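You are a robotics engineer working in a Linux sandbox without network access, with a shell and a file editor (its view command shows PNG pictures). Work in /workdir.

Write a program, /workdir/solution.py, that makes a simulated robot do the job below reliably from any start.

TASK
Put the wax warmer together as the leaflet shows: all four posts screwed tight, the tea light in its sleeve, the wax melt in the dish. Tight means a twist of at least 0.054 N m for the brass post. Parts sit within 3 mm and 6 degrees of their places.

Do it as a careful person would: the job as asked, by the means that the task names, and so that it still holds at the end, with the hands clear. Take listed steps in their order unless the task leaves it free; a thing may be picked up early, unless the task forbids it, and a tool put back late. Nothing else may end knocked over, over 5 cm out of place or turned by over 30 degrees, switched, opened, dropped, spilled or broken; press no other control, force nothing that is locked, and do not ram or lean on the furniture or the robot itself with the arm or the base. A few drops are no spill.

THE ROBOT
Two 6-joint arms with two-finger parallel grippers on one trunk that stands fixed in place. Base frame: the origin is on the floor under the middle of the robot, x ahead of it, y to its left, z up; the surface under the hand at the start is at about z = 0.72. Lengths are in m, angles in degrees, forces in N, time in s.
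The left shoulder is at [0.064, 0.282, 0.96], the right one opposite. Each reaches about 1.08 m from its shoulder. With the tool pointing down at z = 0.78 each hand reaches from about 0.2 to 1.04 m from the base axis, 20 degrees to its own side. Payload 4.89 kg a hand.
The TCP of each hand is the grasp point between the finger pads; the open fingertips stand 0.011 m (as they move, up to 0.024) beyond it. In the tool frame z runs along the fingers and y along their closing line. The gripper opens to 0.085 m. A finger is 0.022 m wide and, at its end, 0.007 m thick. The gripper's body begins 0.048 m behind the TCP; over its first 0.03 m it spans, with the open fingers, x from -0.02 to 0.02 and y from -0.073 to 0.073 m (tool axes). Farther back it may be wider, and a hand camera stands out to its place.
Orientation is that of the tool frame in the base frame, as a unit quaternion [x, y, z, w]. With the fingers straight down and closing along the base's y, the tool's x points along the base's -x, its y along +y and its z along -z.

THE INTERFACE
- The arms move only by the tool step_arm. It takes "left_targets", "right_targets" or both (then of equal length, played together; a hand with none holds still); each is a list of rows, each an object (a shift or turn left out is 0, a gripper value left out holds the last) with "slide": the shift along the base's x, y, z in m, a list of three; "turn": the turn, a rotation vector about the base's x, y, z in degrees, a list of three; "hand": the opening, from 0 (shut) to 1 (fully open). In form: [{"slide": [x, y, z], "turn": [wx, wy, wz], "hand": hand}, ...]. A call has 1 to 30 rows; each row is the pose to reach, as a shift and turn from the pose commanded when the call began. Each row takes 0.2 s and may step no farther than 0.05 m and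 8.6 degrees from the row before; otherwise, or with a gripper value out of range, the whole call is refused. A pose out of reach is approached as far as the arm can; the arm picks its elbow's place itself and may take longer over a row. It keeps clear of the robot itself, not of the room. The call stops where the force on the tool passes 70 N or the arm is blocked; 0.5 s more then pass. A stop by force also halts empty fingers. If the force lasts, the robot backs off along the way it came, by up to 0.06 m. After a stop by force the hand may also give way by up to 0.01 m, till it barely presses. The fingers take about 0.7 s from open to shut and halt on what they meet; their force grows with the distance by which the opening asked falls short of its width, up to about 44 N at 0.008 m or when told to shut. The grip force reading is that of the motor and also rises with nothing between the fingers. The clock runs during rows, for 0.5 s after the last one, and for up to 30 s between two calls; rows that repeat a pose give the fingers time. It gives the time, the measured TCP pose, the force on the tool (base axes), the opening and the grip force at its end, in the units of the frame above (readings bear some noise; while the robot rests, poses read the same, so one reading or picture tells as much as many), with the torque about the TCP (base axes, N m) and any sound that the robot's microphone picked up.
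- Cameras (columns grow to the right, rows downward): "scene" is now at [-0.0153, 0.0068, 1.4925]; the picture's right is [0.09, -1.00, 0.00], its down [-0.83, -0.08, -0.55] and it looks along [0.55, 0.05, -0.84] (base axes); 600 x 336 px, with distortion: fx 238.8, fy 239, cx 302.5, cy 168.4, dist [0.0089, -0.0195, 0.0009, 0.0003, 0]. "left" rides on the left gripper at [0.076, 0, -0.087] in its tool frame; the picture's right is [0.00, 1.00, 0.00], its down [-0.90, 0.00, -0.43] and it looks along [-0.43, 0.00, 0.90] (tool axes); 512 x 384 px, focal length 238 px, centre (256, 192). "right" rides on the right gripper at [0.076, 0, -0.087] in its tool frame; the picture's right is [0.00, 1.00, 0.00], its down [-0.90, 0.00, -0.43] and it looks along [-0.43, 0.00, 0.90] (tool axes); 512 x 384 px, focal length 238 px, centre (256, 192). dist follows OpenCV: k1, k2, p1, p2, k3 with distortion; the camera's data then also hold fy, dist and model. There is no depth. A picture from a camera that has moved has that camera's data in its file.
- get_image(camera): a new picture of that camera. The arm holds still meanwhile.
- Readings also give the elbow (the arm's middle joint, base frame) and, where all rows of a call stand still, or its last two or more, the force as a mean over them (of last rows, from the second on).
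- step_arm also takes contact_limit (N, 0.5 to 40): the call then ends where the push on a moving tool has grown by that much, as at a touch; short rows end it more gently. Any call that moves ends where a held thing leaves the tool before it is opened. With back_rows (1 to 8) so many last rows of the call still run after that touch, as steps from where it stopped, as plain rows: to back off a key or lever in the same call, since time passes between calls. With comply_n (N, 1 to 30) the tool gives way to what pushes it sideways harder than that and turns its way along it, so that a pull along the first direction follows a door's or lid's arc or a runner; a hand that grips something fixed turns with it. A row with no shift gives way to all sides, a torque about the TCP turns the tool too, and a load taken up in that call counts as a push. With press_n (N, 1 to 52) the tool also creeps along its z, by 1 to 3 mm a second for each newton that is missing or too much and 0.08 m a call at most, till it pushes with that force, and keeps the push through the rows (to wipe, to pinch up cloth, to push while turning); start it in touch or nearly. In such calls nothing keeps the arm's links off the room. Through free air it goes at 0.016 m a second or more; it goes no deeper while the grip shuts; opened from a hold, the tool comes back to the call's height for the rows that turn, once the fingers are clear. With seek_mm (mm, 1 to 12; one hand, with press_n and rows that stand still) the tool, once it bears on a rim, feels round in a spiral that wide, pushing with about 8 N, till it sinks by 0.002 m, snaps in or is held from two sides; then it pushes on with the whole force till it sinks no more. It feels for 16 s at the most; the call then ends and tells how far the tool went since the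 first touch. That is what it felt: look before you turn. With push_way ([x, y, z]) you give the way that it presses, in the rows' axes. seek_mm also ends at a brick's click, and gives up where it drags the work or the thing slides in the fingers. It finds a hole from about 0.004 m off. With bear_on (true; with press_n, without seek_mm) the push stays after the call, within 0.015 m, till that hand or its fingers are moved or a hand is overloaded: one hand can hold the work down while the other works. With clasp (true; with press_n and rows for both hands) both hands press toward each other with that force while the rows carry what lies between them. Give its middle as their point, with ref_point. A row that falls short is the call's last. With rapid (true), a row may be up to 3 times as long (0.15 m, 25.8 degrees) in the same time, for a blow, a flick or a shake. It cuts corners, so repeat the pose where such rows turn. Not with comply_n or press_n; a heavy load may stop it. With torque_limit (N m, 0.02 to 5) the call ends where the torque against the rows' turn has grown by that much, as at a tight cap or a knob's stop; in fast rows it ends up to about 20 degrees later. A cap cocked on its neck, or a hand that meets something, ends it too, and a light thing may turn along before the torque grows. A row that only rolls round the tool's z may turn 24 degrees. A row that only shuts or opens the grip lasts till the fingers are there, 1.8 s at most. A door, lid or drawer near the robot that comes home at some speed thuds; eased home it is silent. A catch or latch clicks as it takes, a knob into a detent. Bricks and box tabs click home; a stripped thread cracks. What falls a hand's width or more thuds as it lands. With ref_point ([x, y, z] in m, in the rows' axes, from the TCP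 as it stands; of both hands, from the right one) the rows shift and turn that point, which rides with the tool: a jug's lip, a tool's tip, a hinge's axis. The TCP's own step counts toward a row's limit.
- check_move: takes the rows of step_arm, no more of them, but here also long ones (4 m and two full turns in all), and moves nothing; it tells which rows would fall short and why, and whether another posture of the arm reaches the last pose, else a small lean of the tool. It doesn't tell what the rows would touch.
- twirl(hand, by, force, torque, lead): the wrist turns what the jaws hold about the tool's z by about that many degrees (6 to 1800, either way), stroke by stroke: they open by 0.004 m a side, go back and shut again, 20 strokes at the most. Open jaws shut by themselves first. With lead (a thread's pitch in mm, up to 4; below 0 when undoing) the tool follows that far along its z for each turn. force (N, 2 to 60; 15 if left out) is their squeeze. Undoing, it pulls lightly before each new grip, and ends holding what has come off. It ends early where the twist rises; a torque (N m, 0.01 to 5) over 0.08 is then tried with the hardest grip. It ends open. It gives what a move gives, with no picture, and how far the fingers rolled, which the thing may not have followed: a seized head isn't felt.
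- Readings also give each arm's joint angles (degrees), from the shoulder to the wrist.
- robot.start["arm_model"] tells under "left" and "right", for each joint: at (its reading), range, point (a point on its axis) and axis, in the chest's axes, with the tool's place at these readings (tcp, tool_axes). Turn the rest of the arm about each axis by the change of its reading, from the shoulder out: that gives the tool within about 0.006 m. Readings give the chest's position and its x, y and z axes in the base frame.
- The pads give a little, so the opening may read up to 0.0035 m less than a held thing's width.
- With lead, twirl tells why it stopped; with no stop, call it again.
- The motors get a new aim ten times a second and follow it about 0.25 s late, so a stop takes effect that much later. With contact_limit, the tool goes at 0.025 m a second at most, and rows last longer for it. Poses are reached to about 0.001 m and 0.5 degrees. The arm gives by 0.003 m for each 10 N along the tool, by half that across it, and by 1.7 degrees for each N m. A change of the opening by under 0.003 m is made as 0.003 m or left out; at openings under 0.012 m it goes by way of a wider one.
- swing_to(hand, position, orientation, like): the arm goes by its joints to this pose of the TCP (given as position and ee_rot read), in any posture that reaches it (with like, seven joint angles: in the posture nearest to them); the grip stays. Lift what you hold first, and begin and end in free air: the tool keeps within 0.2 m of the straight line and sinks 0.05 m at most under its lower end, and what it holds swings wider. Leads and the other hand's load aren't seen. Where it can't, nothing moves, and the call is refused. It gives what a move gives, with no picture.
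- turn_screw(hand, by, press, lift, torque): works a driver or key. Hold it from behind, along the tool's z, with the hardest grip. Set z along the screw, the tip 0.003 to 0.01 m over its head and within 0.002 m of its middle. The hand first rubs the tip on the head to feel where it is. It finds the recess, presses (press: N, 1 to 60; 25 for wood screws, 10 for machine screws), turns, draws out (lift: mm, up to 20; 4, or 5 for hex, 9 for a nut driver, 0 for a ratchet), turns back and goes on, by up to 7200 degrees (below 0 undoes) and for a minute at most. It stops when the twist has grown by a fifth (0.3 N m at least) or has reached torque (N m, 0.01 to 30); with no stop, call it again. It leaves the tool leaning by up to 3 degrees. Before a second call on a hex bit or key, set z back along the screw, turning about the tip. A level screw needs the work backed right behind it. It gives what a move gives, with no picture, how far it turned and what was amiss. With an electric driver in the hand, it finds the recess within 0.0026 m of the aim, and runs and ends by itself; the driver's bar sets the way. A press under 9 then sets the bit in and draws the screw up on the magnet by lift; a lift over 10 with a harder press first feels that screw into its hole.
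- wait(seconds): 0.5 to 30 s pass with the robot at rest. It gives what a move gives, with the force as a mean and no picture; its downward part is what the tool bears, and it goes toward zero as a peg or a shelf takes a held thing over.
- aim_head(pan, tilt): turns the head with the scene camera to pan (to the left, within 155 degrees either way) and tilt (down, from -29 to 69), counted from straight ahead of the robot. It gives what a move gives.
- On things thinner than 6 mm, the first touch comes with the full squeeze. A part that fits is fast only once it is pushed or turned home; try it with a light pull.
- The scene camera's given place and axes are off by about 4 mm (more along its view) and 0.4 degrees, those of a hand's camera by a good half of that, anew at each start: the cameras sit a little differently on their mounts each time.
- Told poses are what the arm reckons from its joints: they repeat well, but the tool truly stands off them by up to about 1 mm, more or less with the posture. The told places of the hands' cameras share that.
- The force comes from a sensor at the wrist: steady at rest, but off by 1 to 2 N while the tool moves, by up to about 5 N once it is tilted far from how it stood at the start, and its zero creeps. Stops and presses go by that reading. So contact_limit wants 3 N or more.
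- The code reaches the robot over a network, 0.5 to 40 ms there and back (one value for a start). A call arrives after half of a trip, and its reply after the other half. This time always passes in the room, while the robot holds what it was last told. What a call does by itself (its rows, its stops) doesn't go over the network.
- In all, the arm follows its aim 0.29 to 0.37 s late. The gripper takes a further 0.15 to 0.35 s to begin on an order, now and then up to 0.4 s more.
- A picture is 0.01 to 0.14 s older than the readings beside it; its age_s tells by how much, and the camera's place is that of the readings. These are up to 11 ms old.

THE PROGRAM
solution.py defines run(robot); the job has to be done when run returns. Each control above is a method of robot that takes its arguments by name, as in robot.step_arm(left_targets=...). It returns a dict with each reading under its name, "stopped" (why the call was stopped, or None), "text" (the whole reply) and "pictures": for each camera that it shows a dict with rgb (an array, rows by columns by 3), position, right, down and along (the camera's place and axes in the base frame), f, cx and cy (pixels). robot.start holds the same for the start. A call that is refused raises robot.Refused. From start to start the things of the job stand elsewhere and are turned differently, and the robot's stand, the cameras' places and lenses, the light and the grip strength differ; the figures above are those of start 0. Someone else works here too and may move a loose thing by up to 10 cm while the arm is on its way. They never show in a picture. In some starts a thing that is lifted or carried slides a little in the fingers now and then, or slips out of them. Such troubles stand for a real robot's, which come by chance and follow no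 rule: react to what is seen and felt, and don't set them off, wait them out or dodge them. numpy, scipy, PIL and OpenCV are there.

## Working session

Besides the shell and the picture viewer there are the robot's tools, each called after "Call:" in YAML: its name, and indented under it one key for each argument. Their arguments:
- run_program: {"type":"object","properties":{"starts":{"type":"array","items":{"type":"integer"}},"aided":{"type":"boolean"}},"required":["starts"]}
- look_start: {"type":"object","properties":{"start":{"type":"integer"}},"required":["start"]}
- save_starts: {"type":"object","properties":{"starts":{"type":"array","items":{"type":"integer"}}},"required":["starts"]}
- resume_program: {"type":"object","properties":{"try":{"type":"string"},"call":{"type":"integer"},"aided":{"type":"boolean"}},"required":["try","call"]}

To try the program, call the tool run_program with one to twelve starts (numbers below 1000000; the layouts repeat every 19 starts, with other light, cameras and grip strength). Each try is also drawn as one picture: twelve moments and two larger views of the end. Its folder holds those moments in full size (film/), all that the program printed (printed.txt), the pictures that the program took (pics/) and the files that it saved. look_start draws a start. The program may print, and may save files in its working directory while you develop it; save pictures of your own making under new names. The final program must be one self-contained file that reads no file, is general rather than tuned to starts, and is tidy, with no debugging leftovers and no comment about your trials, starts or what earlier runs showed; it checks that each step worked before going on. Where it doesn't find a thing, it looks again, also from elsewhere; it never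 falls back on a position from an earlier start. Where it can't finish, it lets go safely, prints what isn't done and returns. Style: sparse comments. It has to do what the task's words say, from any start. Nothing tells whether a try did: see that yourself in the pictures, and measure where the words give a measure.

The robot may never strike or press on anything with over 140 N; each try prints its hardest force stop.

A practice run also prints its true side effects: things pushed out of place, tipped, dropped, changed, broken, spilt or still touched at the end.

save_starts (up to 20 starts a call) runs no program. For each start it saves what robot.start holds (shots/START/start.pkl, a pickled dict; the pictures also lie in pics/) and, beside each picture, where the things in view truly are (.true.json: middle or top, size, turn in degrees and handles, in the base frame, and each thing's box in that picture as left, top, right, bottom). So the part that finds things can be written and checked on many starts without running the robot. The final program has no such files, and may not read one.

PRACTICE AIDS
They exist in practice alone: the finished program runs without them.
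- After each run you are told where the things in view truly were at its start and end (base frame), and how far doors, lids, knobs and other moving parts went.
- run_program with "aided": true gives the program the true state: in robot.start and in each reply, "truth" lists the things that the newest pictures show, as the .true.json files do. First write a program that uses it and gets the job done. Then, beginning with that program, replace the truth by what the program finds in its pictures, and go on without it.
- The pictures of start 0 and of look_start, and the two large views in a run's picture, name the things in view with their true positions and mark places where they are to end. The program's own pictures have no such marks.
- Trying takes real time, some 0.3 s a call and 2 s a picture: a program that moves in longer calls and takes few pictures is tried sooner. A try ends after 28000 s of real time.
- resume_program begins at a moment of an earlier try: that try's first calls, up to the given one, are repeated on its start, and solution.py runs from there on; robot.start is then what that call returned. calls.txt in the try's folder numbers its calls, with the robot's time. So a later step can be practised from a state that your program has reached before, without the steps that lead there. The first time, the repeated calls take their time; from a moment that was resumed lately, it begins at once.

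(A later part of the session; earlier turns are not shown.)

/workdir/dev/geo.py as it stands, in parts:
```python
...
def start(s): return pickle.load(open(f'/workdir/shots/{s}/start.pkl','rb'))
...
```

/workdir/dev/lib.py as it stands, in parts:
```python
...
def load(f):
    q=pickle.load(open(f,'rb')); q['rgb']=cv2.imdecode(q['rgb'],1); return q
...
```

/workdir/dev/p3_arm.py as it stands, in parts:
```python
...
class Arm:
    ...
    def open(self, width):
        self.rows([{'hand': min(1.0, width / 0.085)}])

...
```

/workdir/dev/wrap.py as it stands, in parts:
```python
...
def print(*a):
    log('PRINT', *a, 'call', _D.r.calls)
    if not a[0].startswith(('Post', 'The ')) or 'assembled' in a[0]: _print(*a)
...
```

Call:
run_program:
  starts: [49,50,51,52,53,54,55,56,57,59,60,61]
  aided: true

```text
start 49: the program ran to its end; ended at 915 s after 475 calls; force stops 1, the hardest at 88 N; side effects: none; picture: runs/022_start49/film.png
truly, at the start (base frame, m): warmer base middle [0.546, 0.136, 0.733], turned -110.0 degrees; tea light middle [0.713, 0.393, 0.728], turned -89.0 degrees; amber glass sleeve middle [0.514, 0.345, 0.743], turned -94.0 degrees; top ring middle [0.568, -0.02, 0.727], turned -86.0 degrees; melt dish middle [0.428, -0.146, 0.732], turned -114.0 degrees; wax melt middle [0.412, -0.06, 0.73], turned 147.0 degrees; brass post middle [0.64, 0.387, 0.769], turned -90.0 degrees; brass post middle [0.64, 0.339, 0.769], turned -90.0 degrees; brass post middle [0.64, 0.291, 0.769], turned -90.0 degrees; brass post middle [0.64, 0.243, 0.769], turned -90.0 degrees; wax warmer leaflet middle [0.792, 0.144, 0.848], turned -88.0 degrees; lid middle [0.58, 0.753, 0.929], turned -90.0 degrees; pigment jar middle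 [0.58, 0.753, 0.884], turned -90.0 degrees; wax melt box middle [0.425, -0.285, 0.736], turned -88.0 degrees; address label middle [0.618, -0.365, 0.795], turned -90.0 degrees; cedar candle tin middle [0.51, -0.36, 0.741], turned -90.0 degrees
truly, at the end (base frame, m): warmer base middle [0.545, 0.139, 0.733], turned -111.0 degrees; tea light middle [0.713, 0.393, 0.728], turned -89.0 degrees; amber glass sleeve middle [0.545, 0.139, 0.763], turned -54.0 degrees; top ring middle [0.545, 0.138, 0.82], turned -112.0 degrees; melt dish middle [0.545, 0.139, 0.831], turned -95.0 degrees; wax melt middle [0.546, 0.139, 0.843], turned 167.0 degrees; brass post middle [0.508, 0.122, 0.778], turned -106.0 degrees; brass post middle [0.529, 0.175, 0.778], turned -131.0 degrees; brass post middle [0.581, 0.155, 0.778], turned -102.0 degrees; wax warmer leaflet middle [0.794, 0.138, 0.848], turned -89.0 degrees; lid middle [0.58, 0.753, 0.929], turned -90.0 degrees; pigment jar middle [0.58, 0.753, 0.884], turned -90.0 degrees
Trouble: the fingers met something on their way round the tea light.
Trouble: the fingers did not close on the wax melt.
The wax warmer is assembled.

start 50: the program ran to its end; ended at 874 s after 472 calls; force stops 0; side effects: none; picture: runs/022_start50/film.png
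truly, at the start (base frame, m): warmer base middle [0.541, 0.186, 0.733], turned 104.0 degrees; tea light middle [0.605, -0.002, 0.728], turned 127.0 degrees; amber glass sleeve middle [0.433, 0.305, 0.743], turned 11.0 degrees; top ring middle [0.556, -0.169, 0.727], turned -117.0 degrees; melt dish middle [0.474, -0.006, 0.732], turned 32.0 degrees; wax melt middle [0.372, -0.095, 0.73], turned 7.0 degrees; brass post middle [0.64, 0.387, 0.769], turned -90.0 degrees; brass post middle [0.64, 0.339, 0.769], turned -90.0 degrees; brass post middle [0.64, 0.291, 0.769], turned -90.0 degrees; brass post middle [0.64, 0.243, 0.769], turned -90.0 degrees; wax warmer leaflet middle [0.787, 0.052, 0.848], turned -94.0 degrees; knobbed pot lid middle [0.53, 0.7, 1.286], turned -15.0 degrees; wax melt box middle [0.425, -0.285, 0.736], turned -88.0 degrees; pigment jar middle [0.58, 0.753, 0.884], turned -90.0 degrees
truly, at the end (base frame, m): warmer base middle [0.543, 0.187, 0.733], turned 102.0 degrees; tea light middle [0.542, 0.187, 0.748], turned 113.0 degrees; amber glass sleeve middle [0.543, 0.187, 0.763], turned -6.0 degrees; top ring middle [0.542, 0.187, 0.82], turned -79.0 degrees; melt dish middle [0.543, 0.187, 0.831], turned 13.0 degrees; wax melt middle [0.542, 0.186, 0.843], turned -6.0 degrees; brass post middle [0.564, 0.221, 0.778], turned -123.0 degrees; brass post middle [0.521, 0.154, 0.778], turned -108.0 degrees; brass post middle [0.509, 0.209, 0.778], turned -129.0 degrees; brass post middle [0.576, 0.165, 0.778], turned -111.0 degrees; wax warmer leaflet middle [0.787, 0.052, 0.848], turned -94.0 degrees
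Trouble: the fingers did not close on the top ring.
The wax warmer is assembled.

start 51: the program ran to its end; ended at 914 s after 503 calls; force stops 0; side effects: none; picture: runs/022_start51/film.png
truly, at the start (base frame, m): warmer base middle [0.542, 0.106, 0.733], turned 93.0 degrees; tea light middle [0.475, -0.044, 0.728], turned -161.0 degrees; amber glass sleeve middle [0.57, 0.271, 0.743], turned -172.0 degrees; top ring middle [0.647, -0.04, 0.727], turned -91.0 degrees; melt dish middle [0.449, -0.194, 0.732], turned 89.0 degrees; wax melt middle [0.576, -0.18, 0.73], turned -81.0 degrees; brass post middle [0.69, 0.337, 0.769], turned -90.0 degrees; brass post middle [0.69, 0.289, 0.769], turned -90.0 degrees; brass post middle [0.69, 0.241, 0.769], turned -90.0 degrees; brass post middle [0.69, 0.193, 0.769], turned -90.0 degrees; wax warmer leaflet middle [0.844, 0.044, 0.848], turned -88.0 degrees; wax melt box middle [0.475, -0.335, 0.736], turned -88.0 degrees; address label middle [0.668, -0.415, 0.795], turned -90.0 degrees; lid middle [0.63, 0.703, 0.929], turned -90.0 degrees; pigment jar middle [0.63, 0.703, 0.884], turned -90.0 degrees; cedar candle tin middle [0.56, -0.41, 0.741], turned -90.0 degrees
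truly, at the end (base frame, m): warmer base middle [0.539, 0.104, 0.733], turned 86.0 degrees; tea light middle [0.539, 0.103, 0.748], turned -173.0 degrees; amber glass sleeve middle [0.54, 0.104, 0.763], turned 154.0 degrees; top ring middle [0.539, 0.104, 0.82], turned -94.0 degrees; melt dish middle [0.539, 0.103, 0.831], turned 76.0 degrees; wax melt middle [0.538, 0.104, 0.843], turned -94.0 degrees; brass post middle [0.569, 0.13, 0.778], turned 46.0 degrees; brass post middle [0.509, 0.077, 0.778], turned -124.0 degrees; brass post middle [0.512, 0.134, 0.778], turned -132.0 degrees; wax warmer leaflet middle [0.844, 0.044, 0.848], turned -88.0 degrees
Trouble: the fingers did not close on the tea light.
The wax warmer is assembled.

start 52: the program ran to its end; ended at 1013 s after 552 calls; force stops 0; side effects: none; picture: runs/022_start52/film.png
truly, at the start (base frame, m): warmer base middle [0.398, 0.077, 0.733], turned -70.0 degrees; tea light middle [0.676, 0.255, 0.728], turned -127.0 degrees; amber glass sleeve middle [0.48, 0.231, 0.743], turned 174.0 degrees; top ring middle [0.441, -0.257, 0.727], turned -162.0 degrees; melt dish middle [0.54, -0.141, 0.732], turned 170.0 degrees; wax melt middle [0.411, -0.148, 0.73], turned -49.0 degrees; brass post middle [0.59, 0.287, 0.769], turned -90.0 degrees; brass post middle [0.59, 0.239, 0.769], turned -90.0 degrees; brass post middle [0.59, 0.191, 0.769], turned -90.0 degrees; brass post middle [0.59, 0.143, 0.769], turned -90.0 degrees; wax warmer leaflet middle [0.731, -0.022, 0.848], turned -95.0 degrees; address label middle [0.568, -0.465, 0.795], turned -90.0 degrees; wax melt box middle [0.375, -0.385, 0.736], turned -88.0 degrees; label feeder middle [0.606, -0.465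, 0.757], turned -90.0 degrees; knobbed pot lid middle [0.48, 0.6, 1.286], turned -15.0 degrees
truly, at the end (base frame, m): warmer base middle [0.398, 0.077, 0.733], turned -72.0 degrees; tea light middle [0.398, 0.077, 0.748], turned -95.0 degrees; amber glass sleeve middle [0.398, 0.077, 0.763], turned 179.0 degrees; top ring middle [0.398, 0.078, 0.82], turned -163.0 degrees; melt dish middle [0.398, 0.078, 0.831], turned 171.0 degrees; wax melt middle [0.398, 0.078, 0.843], turned -51.0 degrees; brass post middle [0.363, 0.096, 0.778], turned 130.0 degrees; brass post middle [0.417, 0.113, 0.778], turned 178.0 degrees; brass post middle [0.38, 0.042, 0.778], turned -142.0 degrees; wax warmer leaflet middle [0.731, -0.022, 0.848], turned -95.0 degrees
Trouble: the post met nothing.
Trouble: the fingers did not close on the tea light.
The wax warmer is assembled.

start 53: the program ran to its end; ended at 1005 s after 504 calls; force stops 0; side effects: none; picture: runs/022_start53/film.png
truly, at the start (base frame, m): warmer base middle [0.451, -0.006, 0.733], turned 104.0 degrees; tea light middle [0.666, 0.099, 0.728], turned 20.0 degrees; amber glass sleeve middle [0.565, 0.164, 0.743], turned -128.0 degrees; top ring middle [0.64, -0.095, 0.727], turned 117.0 degrees; melt dish middle [0.57, -0.222, 0.732], turned -128.0 degrees; wax melt middle [0.587, 0.049, 0.73], turned -28.0 degrees; brass post middle [0.69, 0.337, 0.769], turned -90.0 degrees; brass post middle [0.69, 0.289, 0.769], turned -90.0 degrees; brass post middle [0.69, 0.241, 0.769], turned -90.0 degrees; brass post middle [0.69, 0.193, 0.769], turned -90.0 degrees; address label middle [0.668, -0.415, 0.795], turned -90.0 degrees; wax melt box middle [0.475, -0.335, 0.736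], turned -88.0 degrees; wax warmer leaflet middle [0.843, 0.097, 0.848], turned -90.0 degrees; cedar candle tin middle [0.56, -0.41, 0.741], turned -90.0 degrees; label feeder middle [0.706, -0.415, 0.757], turned -90.0 degrees
truly, at the end (base frame, m): warmer base middle [0.454, -0.005, 0.733], turned 105.0 degrees; tea light middle [0.454, -0.005, 0.748], turned 5.0 degrees; amber glass sleeve middle [0.455, -0.005, 0.763], turned -143.0 degrees; top ring middle [0.455, -0.005, 0.82], turned -166.0 degrees; melt dish middle [0.455, -0.005, 0.831], turned -119.0 degrees; wax melt middle [0.455, -0.005, 0.843], turned 16.0 degrees; brass post middle [0.42, 0.015, 0.778], turned -148.0 degrees; brass post middle [0.475, 0.029, 0.778], turned 179.0 degrees; brass post middle [0.434, -0.04, 0.778], turned -136.0 degrees; brass post middle [0.489, -0.025, 0.778], turned -100.0 degrees; wax melt box middle [0.475, -0.335, 0.736], turned -88.0 degrees; wax warmer leaflet middle [0.843, 0.097, 0.848], turned -90.0 degrees
Trouble: the top ring does not go in.
The wax warmer is assembled.

start 54: the program ran to its end; ended at 833 s after 438 calls; force stops 0; side effects: none; picture: runs/022_start54/film.png
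truly, at the start (base frame, m): warmer base middle [0.655, 0.055, 0.733], turned -160.0 degrees; tea light middle [0.528, 0.096, 0.728], turned -176.0 degrees; amber glass sleeve middle [0.583, 0.222, 0.743], turned -4.0 degrees; top ring middle [0.645, -0.28, 0.727], turned -47.0 degrees; melt dish middle [0.478, -0.096, 0.732], turned 26.0 degrees; wax melt middle [0.527, -0.3, 0.73], turned -86.0 degrees; brass post middle [0.69, 0.287, 0.769], turned -90.0 degrees; brass post middle [0.69, 0.239, 0.769], turned -90.0 degrees; brass post middle [0.69, 0.191, 0.769], turned -90.0 degrees; brass post middle [0.69, 0.143, 0.769], turned -90.0 degrees; wax warmer leaflet middle [0.846, 0.015, 0.848], turned -90.0 degrees; wax melt box middle [0.475, -0.385, 0.736], turned -88.0 degrees; address label middle [0.668, -0.465, 0.795], turned -90.0 degrees; label feeder middle [0.706, -0.465, 0.757], turned -90.0 degrees; cedar candle tin middle [0.56, -0.46, 0.741], turned -90.0 degrees
truly, at the end (base frame, m): warmer base middle [0.656, 0.056, 0.733], turned -161.0 degrees; tea light middle [0.655, 0.056, 0.748], turned 173.0 degrees; amber glass sleeve middle [0.656, 0.056, 0.763], turned -15.0 degrees; top ring middle [0.656, 0.056, 0.82], turned -71.0 degrees; melt dish middle [0.656, 0.056, 0.831], turned 25.0 degrees; wax melt middle [0.656, 0.056, 0.843], turned -107.0 degrees; brass post middle [0.62, 0.073, 0.778], turned -139.0 degrees; brass post middle [0.673, 0.092, 0.778], turned 180.0 degrees; brass post middle [0.638, 0.02, 0.778], turned -136.0 degrees; brass post middle [0.692, 0.039, 0.778], turned -104.0 degrees; wax warmer leaflet middle [0.846, 0.015, 0.848], turned -90.0 degrees
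The wax warmer is assembled.

start 55: the program ran to its end; ended at 980 s after 546 calls; force stops 0; side effects: none; picture: runs/022_start55/film.png
truly, at the start (base frame, m): warmer base middle [0.515, 0.117, 0.733], turned 176.0 degrees; tea light middle [0.407, 0.29, 0.728], turned -151.0 degrees; amber glass sleeve middle [0.507, 0.329, 0.743], turned -162.0 degrees; top ring middle [0.542, -0.057, 0.727], turned -92.0 degrees; melt dish middle [0.427, -0.082, 0.732], turned 169.0 degrees; wax melt middle [0.355, -0.008, 0.73], turned -147.0 degrees; brass post middle [0.59, 0.387, 0.769], turned -90.0 degrees; brass post middle [0.59, 0.339, 0.769], turned -90.0 degrees; brass post middle [0.59, 0.291, 0.769], turned -90.0 degrees; brass post middle [0.59, 0.243, 0.769], turned -90.0 degrees; wax warmer leaflet middle [0.738, 0.104, 0.848], turned -91.0 degrees; address label middle [0.568, -0.365, 0.795], turned -90.0 degrees; wax melt box middle [0.375, -0.285, 0.736], turned -88.0 degrees; label feeder middle [0.606, -0.365, 0.757], turned -90.0 degrees; cedar candle tin middle [0.46, -0.36, 0.741], turned -90.0 degrees
truly, at the end (base frame, m): warmer base middle [0.588, 0.099, 0.733], turned 68.0 degrees; tea light middle [0.588, 0.098, 0.748], turned -113.0 degrees; amber glass sleeve middle [0.588, 0.099, 0.763], turned -115.0 degrees; top ring middle [0.587, 0.099, 0.82], turned -112.0 degrees; melt dish middle [0.587, 0.099, 0.831], turned 132.0 degrees; wax melt middle [0.587, 0.099, 0.843], turned -109.0 degrees; brass post middle [0.572, 0.136, 0.778], turned 87.0 degrees; brass post middle [0.625, 0.114, 0.778], turned 98.0 degrees; brass post middle [0.551, 0.083, 0.778], turned 147.0 degrees; brass post middle [0.603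, 0.062, 0.778], turned 149.0 degrees; wax warmer leaflet middle [0.738, 0.104, 0.848], turned -91.0 degrees
The wax warmer is assembled.

start 56: the program ran to its end; ended at 863 s after 469 calls; force stops 0; side effects: none; picture: runs/022_start56/film.png
truly, at the start (base frame, m): warmer base middle [0.439, 0.128, 0.733], turned 169.0 degrees; tea light middle [0.378, 0.343, 0.728], turned 66.0 degrees; amber glass sleeve middle [0.683, 0.391, 0.743], turned -29.0 degrees; top ring middle [0.477, -0.095, 0.727], turned -75.0 degrees; melt dish middle [0.348, -0.037, 0.732], turned 167.0 degrees; wax melt middle [0.401, -0.202, 0.73], turned -88.0 degrees; brass post middle [0.59, 0.387, 0.769], turned -90.0 degrees; brass post middle [0.59, 0.339, 0.769], turned -90.0 degrees; brass post middle [0.59, 0.291, 0.769], turned -90.0 degrees; brass post middle [0.59, 0.243, 0.769], turned -90.0 degrees; wax warmer leaflet middle [0.744, 0.088, 0.848], turned -91.0 degrees; address label middle [0.568, -0.365, 0.795], turned -90.0 degrees; label feeder middle [0.606, -0.365, 0.757], turned -90.0 degrees; wax melt box middle [0.375, -0.285, 0.736], turned -88.0 degrees; cedar candle tin middle [0.46, -0.36, 0.741], turned -90.0 degrees
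truly, at the end (base frame, m): warmer base middle [0.442, 0.129, 0.733], turned 171.0 degrees; tea light middle [0.441, 0.13, 0.748], turned 28.0 degrees; amber glass sleeve middle [0.442, 0.13, 0.763], turned -40.0 degrees; top ring middle [0.441, 0.129, 0.82], turned -100.0 degrees; melt dish middle [0.441, 0.13, 0.831], turned 127.0 degrees; wax melt middle [0.442, 0.13, 0.843], turned -88.0 degrees; brass post middle [0.409, 0.106, 0.778], turned -97.0 degrees; brass post middle [0.418, 0.162, 0.778], turned -118.0 degrees; brass post middle [0.465, 0.097, 0.778], turned -72.0 degrees; brass post middle [0.474, 0.153, 0.778], turned -104.0 degrees; wax warmer leaflet middle [0.744, 0.088, 0.848], turned -91.0 degrees
The wax warmer is assembled.

start 57: the program ran to its end; ended at 900 s after 490 calls; force stops 0; side effects: none; picture: runs/022_start57/film.png
truly, at the start (base frame, m): warmer base middle [0.434, 0.095, 0.733], turned -151.0 degrees; tea light middle [0.506, 0.206, 0.728], turned -92.0 degrees; amber glass sleeve middle [0.428, 0.34, 0.743], turned 150.0 degrees; top ring middle [0.433, -0.129, 0.727], turned 106.0 degrees; melt dish middle [0.465, -0.252, 0.732], turned 168.0 degrees; wax melt middle [0.554, -0.022, 0.73], turned -80.0 degrees; brass post middle [0.59, 0.337, 0.769], turned -90.0 degrees; brass post middle [0.59, 0.289, 0.769], turned -90.0 degrees; brass post middle [0.59, 0.241, 0.769], turned -90.0 degrees; brass post middle [0.59, 0.193, 0.769], turned -90.0 degrees; wax warmer leaflet middle [0.724, 0.145, 0.848], turned -94.0 degrees; address label middle [0.568, -0.415, 0.795], turned -90.0 degrees; wax melt box middle [0.375, -0.335, 0.736], turned -88.0 degrees; knobbed pot lid middle [0.48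, 0.65, 1.286], turned -15.0 degrees
truly, at the end (base frame, m): warmer base middle [0.435, 0.096, 0.733], turned -153.0 degrees; tea light middle [0.435, 0.095, 0.748], turned -70.0 degrees; amber glass sleeve middle [0.435, 0.095, 0.763], turned 122.0 degrees; top ring middle [0.435, 0.095, 0.82], turned 116.0 degrees; melt dish middle [0.435, 0.096, 0.831], turned -171.0 degrees; wax melt middle [0.435, 0.096, 0.843], turned -78.0 degrees; brass post middle [0.397, 0.108, 0.778], turned -115.0 degrees; brass post middle [0.448, 0.134, 0.778], turned -173.0 degrees; brass post middle [0.423, 0.058, 0.778], turned -129.0 degrees; brass post middle [0.473, 0.083, 0.778], turned -111.0 degrees; wax warmer leaflet middle [0.724, 0.145, 0.848], turned -94.0 degrees
Trouble: the post met nothing.
The wax warmer is assembled.

start 59: the program ran to its end; ended at 967 s after 524 calls; force stops 0; side effects: none; picture: runs/022_start59/film.png
truly, at the start (base frame, m): warmer base middle [0.508, 0.001, 0.733], turned 40.0 degrees; tea light middle [0.54, 0.275, 0.728], turned -169.0 degrees; amber glass sleeve middle [0.529, 0.175, 0.743], turned -169.0 degrees; top ring middle [0.566, -0.228, 0.727], turned 110.0 degrees; melt dish middle [0.421, -0.125, 0.732], turned -96.0 degrees; wax melt middle [0.588, -0.126, 0.73], turned 177.0 degrees; brass post middle [0.64, 0.287, 0.769], turned -90.0 degrees; brass post middle [0.64, 0.239, 0.769], turned -90.0 degrees; brass post middle [0.64, 0.191, 0.769], turned -90.0 degrees; brass post middle [0.64, 0.143, 0.769], turned -90.0 degrees; wax warmer leaflet middle [0.795, 0.016, 0.848], turned -90.0 degrees; address label middle [0.618, -0.465, 0.795], turned -90.0 degrees; label feeder middle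 [0.656, -0.465, 0.757], turned -90.0 degrees; cedar candle tin middle [0.51, -0.46, 0.741], turned -90.0 degrees; wax melt box middle [0.425, -0.385, 0.736], turned -88.0 degrees; lid middle [0.58, 0.653, 0.929], turned -90.0 degrees
truly, at the end (base frame, m): warmer base middle [0.508, 0.004, 0.733], turned 39.0 degrees; tea light middle [0.507, 0.004, 0.748], turned 180.0 degrees; amber glass sleeve middle [0.508, 0.004, 0.763], turned -160.0 degrees; top ring middle [0.508, 0.004, 0.82], turned 129.0 degrees; melt dish middle [0.507, 0.003, 0.831], turned -77.0 degrees; wax melt middle [0.507, 0.003, 0.843], turned -139.0 degrees; brass post middle [0.468, 0.008, 0.778], turned -125.0 degrees; brass post middle [0.512, 0.043, 0.778], turned 130.0 degrees; brass post middle [0.504, -0.036, 0.778], turned -121.0 degrees; brass post middle [0.548, 0.0, 0.778], turned -112.0 degrees; wax warmer leaflet middle [0.795, 0.016, 0.848], turned -90.0 degrees
Trouble: the fingers did not close on the post.
The wax warmer is assembled.

start 60: the program ran to its end; ended at 866 s after 459 calls; force stops 0; side effects: none; picture: runs/022_start60/film.png
truly, at the start (base frame, m): warmer base middle [0.475, 0.048, 0.733], turned 87.0 degrees; tea light middle [0.588, 0.142, 0.728], turned 49.0 degrees; amber glass sleeve middle [0.749, 0.313, 0.743], turned -121.0 degrees; top ring middle [0.516, -0.155, 0.727], turned 19.0 degrees; melt dish middle [0.598, 0.039, 0.732], turned 49.0 degrees; wax melt middle [0.367, -0.155, 0.73], turned 6.0 degrees; brass post middle [0.64, 0.287, 0.769], turned -90.0 degrees; brass post middle [0.64, 0.239, 0.769], turned -90.0 degrees; brass post middle [0.64, 0.191, 0.769], turned -90.0 degrees; brass post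 middle [0.64, 0.143, 0.769], turned -90.0 degrees; wax warmer leaflet middle [0.797, 0.015, 0.848], turned -91.0 degrees; pigment jar middle [0.58, 0.653, 0.884], turned -90.0 degrees; brown apron middle [0.33, 0.679, 0.74], its own corners [[0.311, 0.911, 0.435], [0.324, 0.445, 0.435], [0.349, 0.429, 0.494], [0.346, 0.936, 0.491]], 7% lying open; wax melt box middle [0.425, -0.385, 0.736], turned -88.0 degrees
truly, at the end (base frame, m): warmer base middle [0.477, 0.05, 0.733], turned 85.0 degrees; amber glass sleeve middle [0.476, 0.051, 0.763], turned -147.0 degrees; top ring middle [0.476, 0.05, 0.82], turned -5.0 degrees; melt dish middle [0.476, 0.051, 0.831], turned -1.0 degrees; wax melt middle [0.476, 0.051, 0.843], turned -20.0 degrees; brass post middle [0.446, 0.024, 0.778], turned -97.0 degrees; brass post middle [0.451, 0.081, 0.778], turned -125.0 degrees; brass post middle [0.503, 0.02, 0.778], turned -73.0 degrees; brass post middle [0.507, 0.076, 0.778], turned -109.0 degrees; wax warmer leaflet middle [0.797, 0.015, 0.848], turned -91.0 degrees
The wax warmer is assembled.

start 61: the program ran to its end; ended at 827 s after 451 calls; force stops 0; side effects: none; picture: runs/022_start61/film.png
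truly, at the start (base frame, m): warmer base middle [0.431, -0.014, 0.733], turned -118.0 degrees; tea light middle [0.373, 0.099, 0.728], turned -35.0 degrees; amber glass sleeve middle [0.485, 0.11, 0.743], turned 72.0 degrees; top ring middle [0.485, -0.179, 0.727], turned 58.0 degrees; melt dish middle [0.334, -0.172, 0.732], turned -82.0 degrees; wax melt middle [0.599, -0.231, 0.73], turned -15.0 degrees; brass post middle [0.59, 0.287, 0.769], turned -90.0 degrees; brass post middle [0.59, 0.239, 0.769], turned -90.0 degrees; brass post middle [0.59, 0.191, 0.769], turned -90.0 degrees; brass post middle [0.59, 0.143, 0.769], turned -90.0 degrees; address label middle [0.568, -0.465, 0.795], turned -90.0 degrees; label feeder middle [0.606, -0.465, 0.757], turned -90.0 degrees; wax warmer leaflet middle [0.752, 0.03, 0.848], turned -89.0 degrees; cedar candle tin middle [0.46, -0.46, 0.741], turned -90.0 degrees; wax melt box middle [0.375, -0.385, 0.736], turned -88.0 degrees; lid middle [0.53, 0.653, 0.929], turned -90.0 degrees
truly, at the end (base frame, m): warmer base middle [0.432, -0.013, 0.733], turned -119.0 degrees; tea light middle [0.432, -0.012, 0.748], turned -54.0 degrees; amber glass sleeve middle [0.433, -0.013, 0.763], turned 113.0 degrees; top ring middle [0.433, -0.013, 0.82], turned 60.0 degrees; melt dish middle [0.432, -0.013, 0.831], turned -42.0 degrees; wax melt middle [0.432, -0.013, 0.843], turned -51.0 degrees; brass post middle [0.394, -0.024, 0.778], turned -113.0 degrees; brass post middle [0.421, 0.026, 0.778], turned -139.0 degrees; brass post middle [0.444, -0.051, 0.778], turned -98.0 degrees; brass post middle [0.471, -0.001, 0.778], turned -114.0 degrees; wax warmer leaflet middle [0.752, 0.03, 0.848], turned -89.0 degrees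; wax melt box middle [0.375, -0.385, 0.736], turned -88.0 degrees
The wax warmer is assembled.
```

```bash
cd /workdir; python3 dev/ev.py runs/022_*; for d in runs/022_*; do echo -n "${d#*start} "; grep in_seat $d/log.txt | sed -E 's/.*in_seat (None|([a-z ]+) s([0-9.]+) .*tilt ([0-9.]+) err.*)/\2 \3 t\4|/' | tr '\n' ' '; echo; done; grep -h "truth moved" runs/022_*/log.txt | grep -E "base|leaflet" | cut -c1-150
```

```text
== runs/022_start49
 <0 STOP stopped in row 3 (left hand): the force on the tool passed its limit> P092 ~-3 P093 P092 P105 <513 the fingers met something on their way round the tea light.> {3 s0.29 z723 t24/0 e379.7} {2 s0.57 z735 t113/0 e150.7} {2 s0.37 z736 t109/0 e75.1} OK:tea,1.6 OK:sleeve,1.0 OK:top,0.7 OK:dish,0.7 <812 the fingers did not close on the wax melt.> {3 s0.76 z719 t0/0 e0.9} {3 s0.77 z719 t0/0 e1.1} OK:wax,0.7 <912 The wax warmer is assembled.>
== runs/022_start50
 P093 P088 P095 P092 OK:tea,1.2 OK:sleeve,0.7 <635 the fingers did not close on the top ring.> {3 s0.94 z719 t0/0 e0.7} {3 s0.94 z718 t0/0 e0.7} OK:top,0.6 OK:dish,0.5 OK:wax,1.0 <871 The wax warmer is assembled.>
== runs/022_start51
 P070 P087 P087 P064 <565 the fingers did not close on the tea light.> {3 s0.83 z720 t0/0 e0.7} {3 s0.80 z720 t0/0 e0.5} OK:tea,1.6 OK:sleeve,1.5 OK:top,0.9 OK:dish,0.5 OK:wax,0.5 <910 The wax warmer is assembled.>
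== runs/022_start52
 ~0 P100 P087 P092 <436 the post met nothing.> <443 heard: thud> DOWN {3 s0.58 z725 t90/90 e0.4} {3 s0.57 z725 t90/90 e0.8} P095 <638 the fingers did not close on the tea light.> {3 s0.85 z720 t0/0 e0.9} {2 s0.86 z720 t0/0 e1.1} DOWN {3 s0.76 z720 t2/0 e1.0} OK:tea,1.4 OK:sleeve,0.8 ~-8 OK:top,0.7 OK:dish,0.4 OK:wax,0.4 <1010 The wax warmer is assembled.>
== runs/022_start53
 ~-4 P087 ~-3 P097 P092 P093 OK:tea,1.5 OK:sleeve,0.5 ~-1 ~-0 ~0 ~-1 ~-0 ~0 ~-0 ~0 ~0 ~0 <795 the top ring does not go in.> DOWN {3 s0.94 z719 t0/0 e0.4} OK:top,0.5 OK:dish,0.2 OK:wax,0.4 <1001 The wax warmer is assembled.>
== runs/022_start54
 P087 P088 P090 P087 OK:tea,1.1 OK:sleeve,0.3 OK:top,0.5 OK:dish,0.5 OK:wax,0.3 <830 The wax warmer is assembled.>
== runs/022_start55
 ~-4 P074 ~-4 P117 P066 P088 OK:tea,1.5 OK:sleeve,0.5 OK:top,0.8 OK:dish,0.6 OK:wax,0.5 <977 The wax warmer is assembled.>
== runs/022_start56
 ~-4 P087 ~-4 P087 P088 ~-4 P095 OK:tea,1.7 DOWN {3 s0.90 z720 t0/0 e0.3} OK:sleeve,0.9 OK:top,0.8 OK:dish,0.5 OK:wax,0.3 <860 The wax warmer is assembled.>
== runs/022_start57
 P087 P110 P107 <441 the post met nothing.> DOWN {3 s0.62 z719 t0/0 e0.4} ~-3 P097 OK:tea,1.7 OK:sleeve,0.8 OK:top,0.4 OK:dish,1.0 OK:wax,0.4 <897 The wax warmer is assembled.>
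== runs/022_start59
 ~-4 P087 P093 ~-0 ~-0 ~-0 ~-0 ~-0 ~-0 <394 the fingers did not close on the post.> {3 s0.60 z725 t90/90 e1.2} {3 s0.57 z725 t90/90 e2.0} P088 ~-4 P088 OK:tea,1.2 OK:sleeve,0.7 OK:top,0.9 OK:dish,0.5 OK:wax,0.3 <964 The wax warmer is assembled.>
== runs/022_start60
 P088 P095 ~-4 P102 ~-4 P095 OK:tea,1.2 DOWN {3 s0.86 z719 t0/0 e1.0} OK:sleeve,1.1 OK:top,0.8 OK:dish,0.7 OK:wax,0.3 <863 The wax warmer is assembled.>
== runs/022_start61
 P095 P070 P088 P092 OK:tea,1.9 OK:sleeve,0.4 OK:top,0.6 OK:dish,0.7 OK:wax,0.4 <824 The wax warmer is assembled.>
49 tea light 0.50 t0.9| sleeve 0.85 t0.1| top ring 0.83 t0.1| dish 0.94 t0.3| wax melt 0.65 t0.9| 
50 tea light 0.97 t0.8| sleeve 0.78 t0.0| top ring 0.79 t0.1| dish 0.92 t0.3| wax melt 0.59 t1.5| 
51 tea light 0.94 t1.7| sleeve 0.77 t0.2| top ring 0.80 t0.1| dish 0.94 t0.2| wax melt 0.60 t1.4| 
52 tea light 0.87 t0.5| sleeve 0.72 t0.1| top ring 0.79 t0.2| dish 0.92 t0.3| wax melt 0.59 t1.7| 
53 tea light 0.87 t0.7| sleeve 0.76 t0.1| top ring 0.81 t0.1| dish 0.94 t0.2| wax melt 0.65 t0.6| 
54 tea light 0.75 t1.1| sleeve 0.64 t0.5| top ring 0.74 t0.1| dish 0.87 t0.2| wax melt 0.57 t1.6| 
55 tea light 0.97 t1.9| sleeve 0.86 t0.2| top ring 0.78 t0.1| dish 0.93 t0.2| wax melt 0.60 t1.7| 
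56 tea light 0.98 t1.9| sleeve 0.79 t0.1| top ring 0.81 t0.1| dish 0.93 t0.3| wax melt 0.62 t0.9| 
57 tea light 0.83 t0.4| sleeve 0.67 t0.2| top ring 0.80 t0.1| dish 0.90 t0.4| wax melt 0.63 t1.1| 
59 tea light 1.00 t1.2| sleeve 0.80 t0.2| top ring 0.79 t0.0| dish 0.94 t0.1| wax melt 0.62 t1.5| 
60 tea light 0.73 t1.9| sleeve 0.62 t0.5| top ring 0.75 t0.1| dish 0.90 t0.2| wax melt 0.62 t1.1| 
61 tea light 0.83 t0.9| sleeve 0.76 t0.1| top ring 0.80 t0.1| dish 0.92 t0.2| wax melt 0.65 t1.4| 
 521.6    truth moved wax warmer leaflet [0.792, 0.144, 0.848] [0.794, 0.138, 0.848] -88.0 -89.0 tilt 0
 397.3    truth moved warmer base [0.515, 0.119, 0.733] [0.587, 0.097, 0.733] 176.0 68.0 tilt 0
```

```bash
cd /workdir; sed -n '/Post 4 is/,/tea light is in/p' runs/022_start49/log.txt | cut -c1-190
```

```text
 496.6 PRINT Post 4 is tight: 0.105 N m. call 259
 501.6 pic 18 fit_part_locate call 263
 501.6 survey wax melt 0.75 [ 0.8  1.  -1. ] ; dish 0.68 [ 1.5  1.  -1.1] ; top ring 0.96 [ 1.7  0.8 -0.6] ; sleeve 0.45 [ 2.   1.4 -1. ] ; tea light 0.41 [ 2.8  3.3 -1. ]  
 501.6 make_room False 
 501.6 best room -0.009 tool [ 5.  4. -8.] heading 35 
 501.6 best room -0.008 tool [ 5.  4. -8.] heading 35 
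 501.6 plan_grasp tea light at [-6.5 -6.5 26.1] pitch 40 w 0.047 room -0.008 
 506.2 pic 19 pick_sight_again call 265
 506.2 sight tea light s0.86 [714.4 394.1 718.7] tilt 0.0 err [ 1.4  1.1 -1.3] true tilt 0 
 506.2 sight_again tea light s0.86 [714.4 394.1 718.7] tilt 0.0 err [ 1.4  1.1 -1.3] true tilt 0 
 513.3 touch (True, array([-0.7, -0. , 21.5]), [-0.7, 0.7, -0.4], 0.0473) 
 513.3 PRINT Trouble: the fingers met something on their way round the tea light. call 270
 521.6 pic 20 fit_part_locate call 275
 521.6    truth moved wax warmer leaflet [0.792, 0.144, 0.848] [0.794, 0.138, 0.848] -88.0 -89.0 tilt 0
 521.6 survey wax melt 0.85 [ 0.2  0.9 -1. ] ; dish 0.68 [ 0.6  0.9 -1.1] ; top ring 0.96 [ 1.1  0.6 -0.6] ; sleeve 0.44 [ 2.   1.2 -1. ]  
 525.6 pic 21 inspect_close_views call 277
 528.0 pic 22 fit_part_locate call 279
 528.0 survey wax melt 0.85 [ 0.2  0.9 -1. ] ; dish 0.68 [ 0.6  0.9 -1.1] ; top ring 0.88 [ 0.2  1.9 -0.6] ; sleeve 0.42 [ 1.1  1.7 -1. ]  
 531.7 pic 23 fit_part_locate call 281
 531.7 survey wax melt 0.82 [-0.2  0.7 -1. ] ; dish 0.55 [ 0.8  0.1 -1.1] ; top ring 0.94 [ 1.2  0.7 -0.6] ; sleeve 0.42 [ 1.1  1.7 -1. ]  
 534.9 pic 24 fit_part_locate call 283
 534.9 survey wax melt 0.83 [ 0.5  0.7 -1. ] ; dish 0.67 [ 1.   0.8 -1.1] ; top ring 0.95 [ 1.6  0.6 -0.6] ; sleeve 0.36 [ 2.6  1.7 -1. ]  
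 538.6 pic 25 fit_part_locate call 285
 538.6 survey wax melt 0.83 [ 0.5  0.7 -1. ] ; dish 0.67 [ 1.   0.8 -1.1] ; top ring 0.90 [ 0.2  1.6 -0.6] ; sleeve 0.39 [ 1.1  4.  -1. ]  
 554.0 pic 26 inspect_close_views call 287
 558.4 pic 27 inspect_close_views call 289
 562.1 pic 28 inspect_close_views call 291
 566.8 pic 29 inspect_close_views call 293
 566.8 make_out 3 views tea light s0.29 [722.9  16.2 723.2] tilt 24.3 err [   8.3 -379.7    2.4] true tilt 0 
 575.2 pic 30 inspect_close_views call 295
 578.4 pic 31 inspect_close_views call 297
 578.4 make_out 2 views tea light s0.57 [719.2 243.3 735.7] tilt 113.9 err [  -1.1 -150.7    4.4] true tilt 0 
 585.2 pic 32 inspect_close_views call 299
 588.8 pic 33 inspect_close_views call 301
 588.8 make_out 2 views tea light s0.37 [710.  318.1 736. ] tilt 109.8 err [-10.5 -75.1   5.3] true tilt 0 
 599.4 pic 34 inspect_close_views call 304
 603.3 pic 35 inspect_close_views call 306
 607.3 pic 36 inspect_close_views call 308
 607.3 in_seat tea light s0.50 [545.2 139.4 737.4] tilt 0.9 err [-167.7 -253.5   17.4] true tilt 0 
 607.3 PRINT The tea light is in its place, 1.6 mm off. call 308
```

```bash
cd /workdir; head -5 runs/022_start49/log.txt | cut -c1-250; head -5 runs/022_start49/calls.txt | cut -c1-400; ls runs/022_start49 runs/022_start49/film runs/022_start49/pics | head -80 | tr '\n' ' '; python3 - <<'E'
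import pickle,glob,numpy as np
for s in range(0,60):
    try: d=pickle.load(open(f'/workdir/shots/{s}/start.pkl','rb'))
    except: continue
    print(s,s%19,d['left_position'],np.round(d['left_ee_rot'],2),d['left_elbow'],d['right_position'])
E
```

```text
   0.0 STOP stopped in row 3 (left hand): the force on the tool passed its limit at 88 N (the readings are from after the stop); the commanded pose is now the measured one call 2
   5.0 pic 0 find_rack call 4
   5.0 find_rack (array([641.9, 315.8, 720. ]), 0.76, array([703.9, 142.8, 720. ]), 0, 0.44) 
   8.6 pic 1 calibrate call 6
   8.6 survey wax melt 0.74 [ 1.3  2.9 -0. ] ; dish 0.66 [ 1.7  3.3 -0.1] ; top ring 0.92 [1.2 2.2 0.4] ; sleeve 0.46 [ 2.9  0.6 -0. ] ; tea light 0.54 [ 1.9  1.2 -0. ]  
1 1.9 s step_arm
2 3.0 s step_arm
3 5.0 s step_arm
4 5.0 s get_image
5 8.6 s step_arm
runs/022_start49: 000_find_rack.pkl 001_calibrate.pkl 002_calibrate.pkl 003_calibrate.pkl 004_calibrate.pkl 005_calibrate.pkl 006_pick_sight_again.pkl 007_place_sight_warmer.pkl 008_tighten_sight_warmer.pkl 009_pick_sight_again.pkl 010_place_sight_warmer.pkl 011_tighten_sight_warmer.pkl 012_pick_sight_again.pkl 013_place_sight_warmer.pkl 014_tighten_sight_warmer.pkl 015_pick_sight_again.pkl 016_place_sight_warmer.pkl 017_tighten_sight_warmer.pkl 018_fit_part_locate.pkl 019_pick_sight_again.pkl 020_fit_part_locate.pkl 021_inspect_close_views.pkl 022_fit_part_locate.pkl 023_fit_part_locate.pkl 024_fit_part_locate.pkl 025_fit_part_locate.pkl 026_inspect_close_views.pkl 027_inspect_close_views.pkl 028_inspect_close_views.pkl 029_inspect_close_views.pkl 030_inspect_close_views.pkl 031_inspect_close_views.pkl 032_inspect_close_views.pkl 033_inspect_close_views.pkl 034_inspect_close_views.pkl 035_inspect_close_views.pkl 036_inspect_close_views.pkl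 037_fit_part_locate.pkl 038_pick_sight_again.pkl 039_place_sight_warmer.pkl 040_fit_part_locate.pkl 041_inspect_close_views.pkl 042_inspect_close_views.pkl 043_inspect_close_views.pkl 044_fit_part_locate.pkl 045_pick_sight_again.pkl 046_place_sight_warmer.pkl 047_fit_part_locate.pkl 048_inspect_close_views.pkl 049_inspect_close_views.pkl 050_inspect_close_views.pkl 051_fit_part_locate.pkl 052_pick_sight_again.pkl 053_place_sight_warmer.pkl 054_fit_part_locate.pkl 055_inspect_close_views.pkl 056_inspect_close_views.pkl 057_inspect_close_views.pkl 058_fit_part_locate.pkl 059_pick_sight_again.pkl 060_fit_part_locate.pkl 061_inspect_close_views.pkl 062_inspect_close_views.pkl 063_inspect_close_views.pkl 064_inspect_close_views.pkl 065_inspect_close_views.pkl 066_inspect_close_views.pkl 067_pick_sight_again.pkl 068_place_sight_warmer.pkl 069_fit_part_locate.pkl 070_inspect_close_views.pkl 071_inspect_close_views.pkl 072_inspect_close_views.pkl calls.txt film film.png log.txt pics printed.txt 0 0 [0.3702, 0.295, 0.9763] [ 0.  1.  0. -0.] [-0.1001, 0.4091, 1.3529] [0.5546, -0.0808, 1.0244]
1 1 [0.4239, 0.2131, 1.0596] [0. 1. 0. 0.] [-0.0282, 0.43, 1.376] [0.623, -0.1782, 1.0462]
2 2 [0.4173, 0.2242, 1.0626] [0. 1. 0. 0.] [-0.041, 0.4299, 1.373] [0.6303, -0.202, 0.9718]
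3 3 [0.3997, 0.2552, 0.9936] [0. 1. 0. 0.] [-0.0561, 0.4232, 1.369] [0.5484, -0.1126, 1.0022]
4 4 [0.3825, 0.2806, 1.0654] [ 0.  1. -0.  0.] [-0.1052, 0.4159, 1.3519] [0.5526, -0.0924, 1.0268]
5 5 [0.3726, 0.293, 1.0239] [0. 1. 0. 0.] [-0.113, 0.409, 1.348] [0.5563, -0.0697, 1.06]
6 6 [0.3671, 0.3004, 1.0513] [ 0.  1.  0. -0.] [-0.127, 0.404, 1.3411] [0.5522, -0.0966, 1.0172]
7 7 [0.4897, 0.3825, 1.0539] [ 0.  1.  0. -0.] [-0.0101, 0.3971, 1.3791] [0.5478, -0.1184, 1.0649]
8 8 [0.4763, 0.2958, 1.0712] [0. 1. 0. 0.] [-0.013, 0.4111, 1.3791] [0.6206, -0.223, 0.994]
9 9 [0.4195, 0.2216, 1.0144] [0. 1. 0. 0.] [-0.025, 0.4279, 1.3762] [0.6312, -0.2171, 1.0041]
10 10 [0.3809, 0.2826, 0.9718] [ 0.  1.  0. -0.] [-0.081, 0.4141, 1.361] [0.5435, -0.1387, 1.0452]
11 11 [0.4255, 0.3647, 0.9865] [0. 1. 0. 0.] [-0.0579, 0.386, 1.3671] [0.5599, -0.0215, 1.0596]
12 12 [0.4254, 0.3648, 0.9616] [ 0.  1.  0. -0.] [-0.0458, 0.389, 1.37] [0.5937, -0.0566, 1.0015]
13 13 [0.5137, 0.3696, 1.0515] [0. 1. 0. 0.] [0.0169, 0.4051, 1.3831] [0.6459, -0.0463, 0.9697]
14 14 [0.3242, 0.2118, 1.0713] [0. 1. 0. 0.] [-0.1189, 0.4601, 1.3441] [0.5559, -0.073, 1.0139]
15 15 [0.4978, 0.3406, 1.0278] [0. 1. 0. 0.] [0.0101, 0.407, 1.382] [0.615, -0.0957, 1.0457]
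16 16 [0.377, 0.2877, 1.0058] [0. 1. 0. 0.] [-0.1009, 0.4119, 1.3531] [0.5796, -0.1452, 1.0374]
17 17 [0.4171, 0.3758, 1.0302] [-0.  1. -0.  0.] [-0.0831, 0.3751, 1.3581] [0.5553, -0.0759, 1.0241]
18 18 [0.3035, 0.3654, 0.971] [0. 1. 0. 0.] [-0.197, 0.3199, 1.2831] [0.5603, -0.0141, 1.0282]
20 1 [0.3693, 0.633, 0.9836] [0. 1. 0. 0.] [0.0011, 0.3221, 1.369] [0.5582, -0.2171, 1.0309]
31 12 [0.3786, 0.4133, 1.0017] [0. 1. 0. 0.] [-0.1121, 0.3371, 1.34] [0.5588, -0.0427, 1.0684]
32 13 [0.4686, 0.3075, 0.9899] [0. 1. 0. 0.] [-0.0001, 0.4099, 1.381] [0.6418, -0.0825, 0.9932]
33 14 [0.3287, 0.2062, 1.015] [0. 1. 0. 0.] [-0.1, 0.4569, 1.3521] [0.5585, -0.0526, 1.0663]
34 15 [0.4896, 0.2727, 1.0462] [0. 1. 0. 0.] [0.0131, 0.4141, 1.3819] [0.5462, -0.1263, 0.9953]
35 16 [0.4472, 0.3374, 1.0258] [0. 1. 0. 0.] [-0.0441, 0.3989, 1.372] [0.6381, -0.1206, 1.0402]
36 17 [0.3157, 0.3541, 1.0651] [0. 1. 0. 0.] [-0.1918, 0.34, 1.2931] [0.5606, 0.0041, 0.9967]
37 18 [0.4101, 0.3823, 0.9673] [0. 1. 0. 0.] [-0.0682, 0.376, 1.363] [0.5601, -0.0054, 0.9781]
38 0 [0.3399, 0.3302, 1.0509] [0. 1. 0. 0.] [-0.1651, 0.376, 1.3181] [0.5551, -0.0791, 1.0561]
39 1 [0.5258, 0.1951, 1.0137] [0. 1. 0. 0.] [0.087, 0.4081, 1.3841] [0.5193, -0.2109, 1.017]
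40 2 [0.3851, 0.2779, 1.0019] [0. 1. 0. 0.] [-0.0858, 0.4169, 1.3591] [0.5423, -0.1421, 1.0355]
41 3 [0.3812, 0.2824, 1.0005] [0. 1. 0. 0.] [-0.0921, 0.4148, 1.3569] [0.5555, -0.0724, 1.0669]
42 4 [0.3859, 0.2757, 0.963] [0. 1. 0. 0.] [-0.0682, 0.4169, 1.365] [0.6662, -0.1625, 0.9868]
43 5 [0.3813, 0.2818, 1.0374] [ 0.  1.  0. -0.] [-0.102, 0.4149, 1.3532] [0.5538, -0.0857, 1.0071]
44 6 [0.3697, 0.2976, 1.0487] [0. 1. 0. 0.] [-0.1231, 0.406, 1.3431] [0.554, -0.0873, 0.99]
45 7 [0.468, 0.3083, 0.9714] [0. 1. 0. 0.] [0.0079, 0.41, 1.3821] [0.6125, -0.1942, 1.0331]
46 8 [0.2922, 0.5416, 0.9773] [ 0.  1. -0.  0.] [-0.0699, 0.196, 1.2968] [0.6484, -0.2414, 1.0051]
47 9 [0.4033, 0.2482, 0.9888] [0. 1. 0. 0.] [-0.0461, 0.4239, 1.372] [0.6238, -0.2087, 1.0412]
48 10 [0.4642, 0.3142, 0.9841] [0. 1. 0. 0.] [-0.0039, 0.408, 1.3798] [0.5836, -0.181, 1.0404]
58 1 [0.5241, 0.1972, 0.9884] [ 0.  1. -0.  0.] [0.0941, 0.4068, 1.3842] [0.6205, -0.2975, 0.9652]
```

View /workdir/runs/022_start49/film.png

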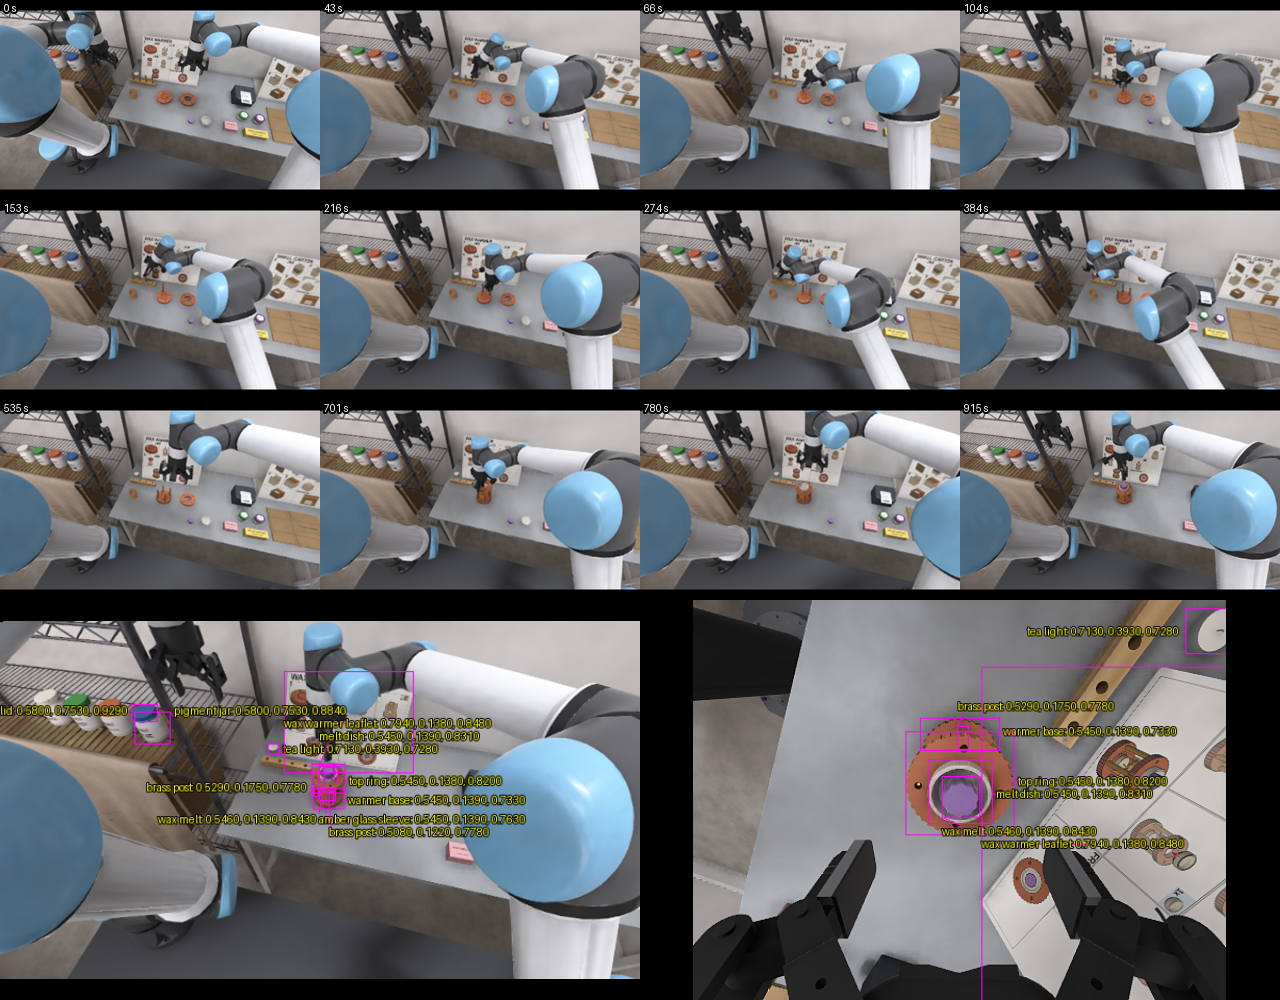

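Call:
save_starts:
  starts: [49,62,63,64,65,66,67,68,69,70,71,72,73,74,75,76,77,78,79,87]

```text
shots/49: start.pkl, pics/000_scene.true.json, pics/000_right.true.json, pics/000_left.true.json
shots/62: start.pkl, pics/000_scene.true.json, pics/000_right.true.json, pics/000_left.true.json
shots/63: start.pkl, pics/000_scene.true.json, pics/000_right.true.json, pics/000_left.true.json
shots/64: start.pkl, pics/000_scene.true.json, pics/000_right.true.json, pics/000_left.true.json
shots/65: start.pkl, pics/000_scene.true.json, pics/000_right.true.json, pics/000_left.true.json
shots/66: start.pkl, pics/000_scene.true.json, pics/000_right.true.json, pics/000_left.true.json
shots/67: start.pkl, pics/000_scene.true.json, pics/000_right.true.json, pics/000_left.true.json
shots/68: start.pkl, pics/000_scene.true.json, pics/000_right.true.json, pics/000_left.true.json
shots/69: start.pkl, pics/000_scene.true.json, pics/000_right.true.json, pics/000_left.true.json
shots/70: start.pkl, pics/000_scene.true.json, pics/000_right.true.json, pics/000_left.true.json
shots/71: start.pkl, pics/000_scene.true.json, pics/000_right.true.json, pics/000_left.true.json
shots/72: start.pkl, pics/000_scene.true.json, pics/000_right.true.json, pics/000_left.true.json
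shots/73: start.pkl, pics/000_scene.true.json, pics/000_right.true.json, pics/000_left.true.json
shots/74: start.pkl, pics/000_scene.true.json, pics/000_right.true.json, pics/000_left.true.json
shots/75: start.pkl, pics/000_scene.true.json, pics/000_right.true.json, pics/000_left.true.json
shots/76: start.pkl, pics/000_scene.true.json, pics/000_right.true.json, pics/000_left.true.json
shots/77: start.pkl, pics/000_scene.true.json, pics/000_right.true.json, pics/000_left.true.json
shots/78: start.pkl, pics/000_scene.true.json, pics/000_right.true.json, pics/000_left.true.json
shots/79: start.pkl, pics/000_scene.true.json, pics/000_right.true.json, pics/000_left.true.json
shots/87: start.pkl, pics/000_scene.true.json, pics/000_right.true.json, pics/000_left.true.json
```

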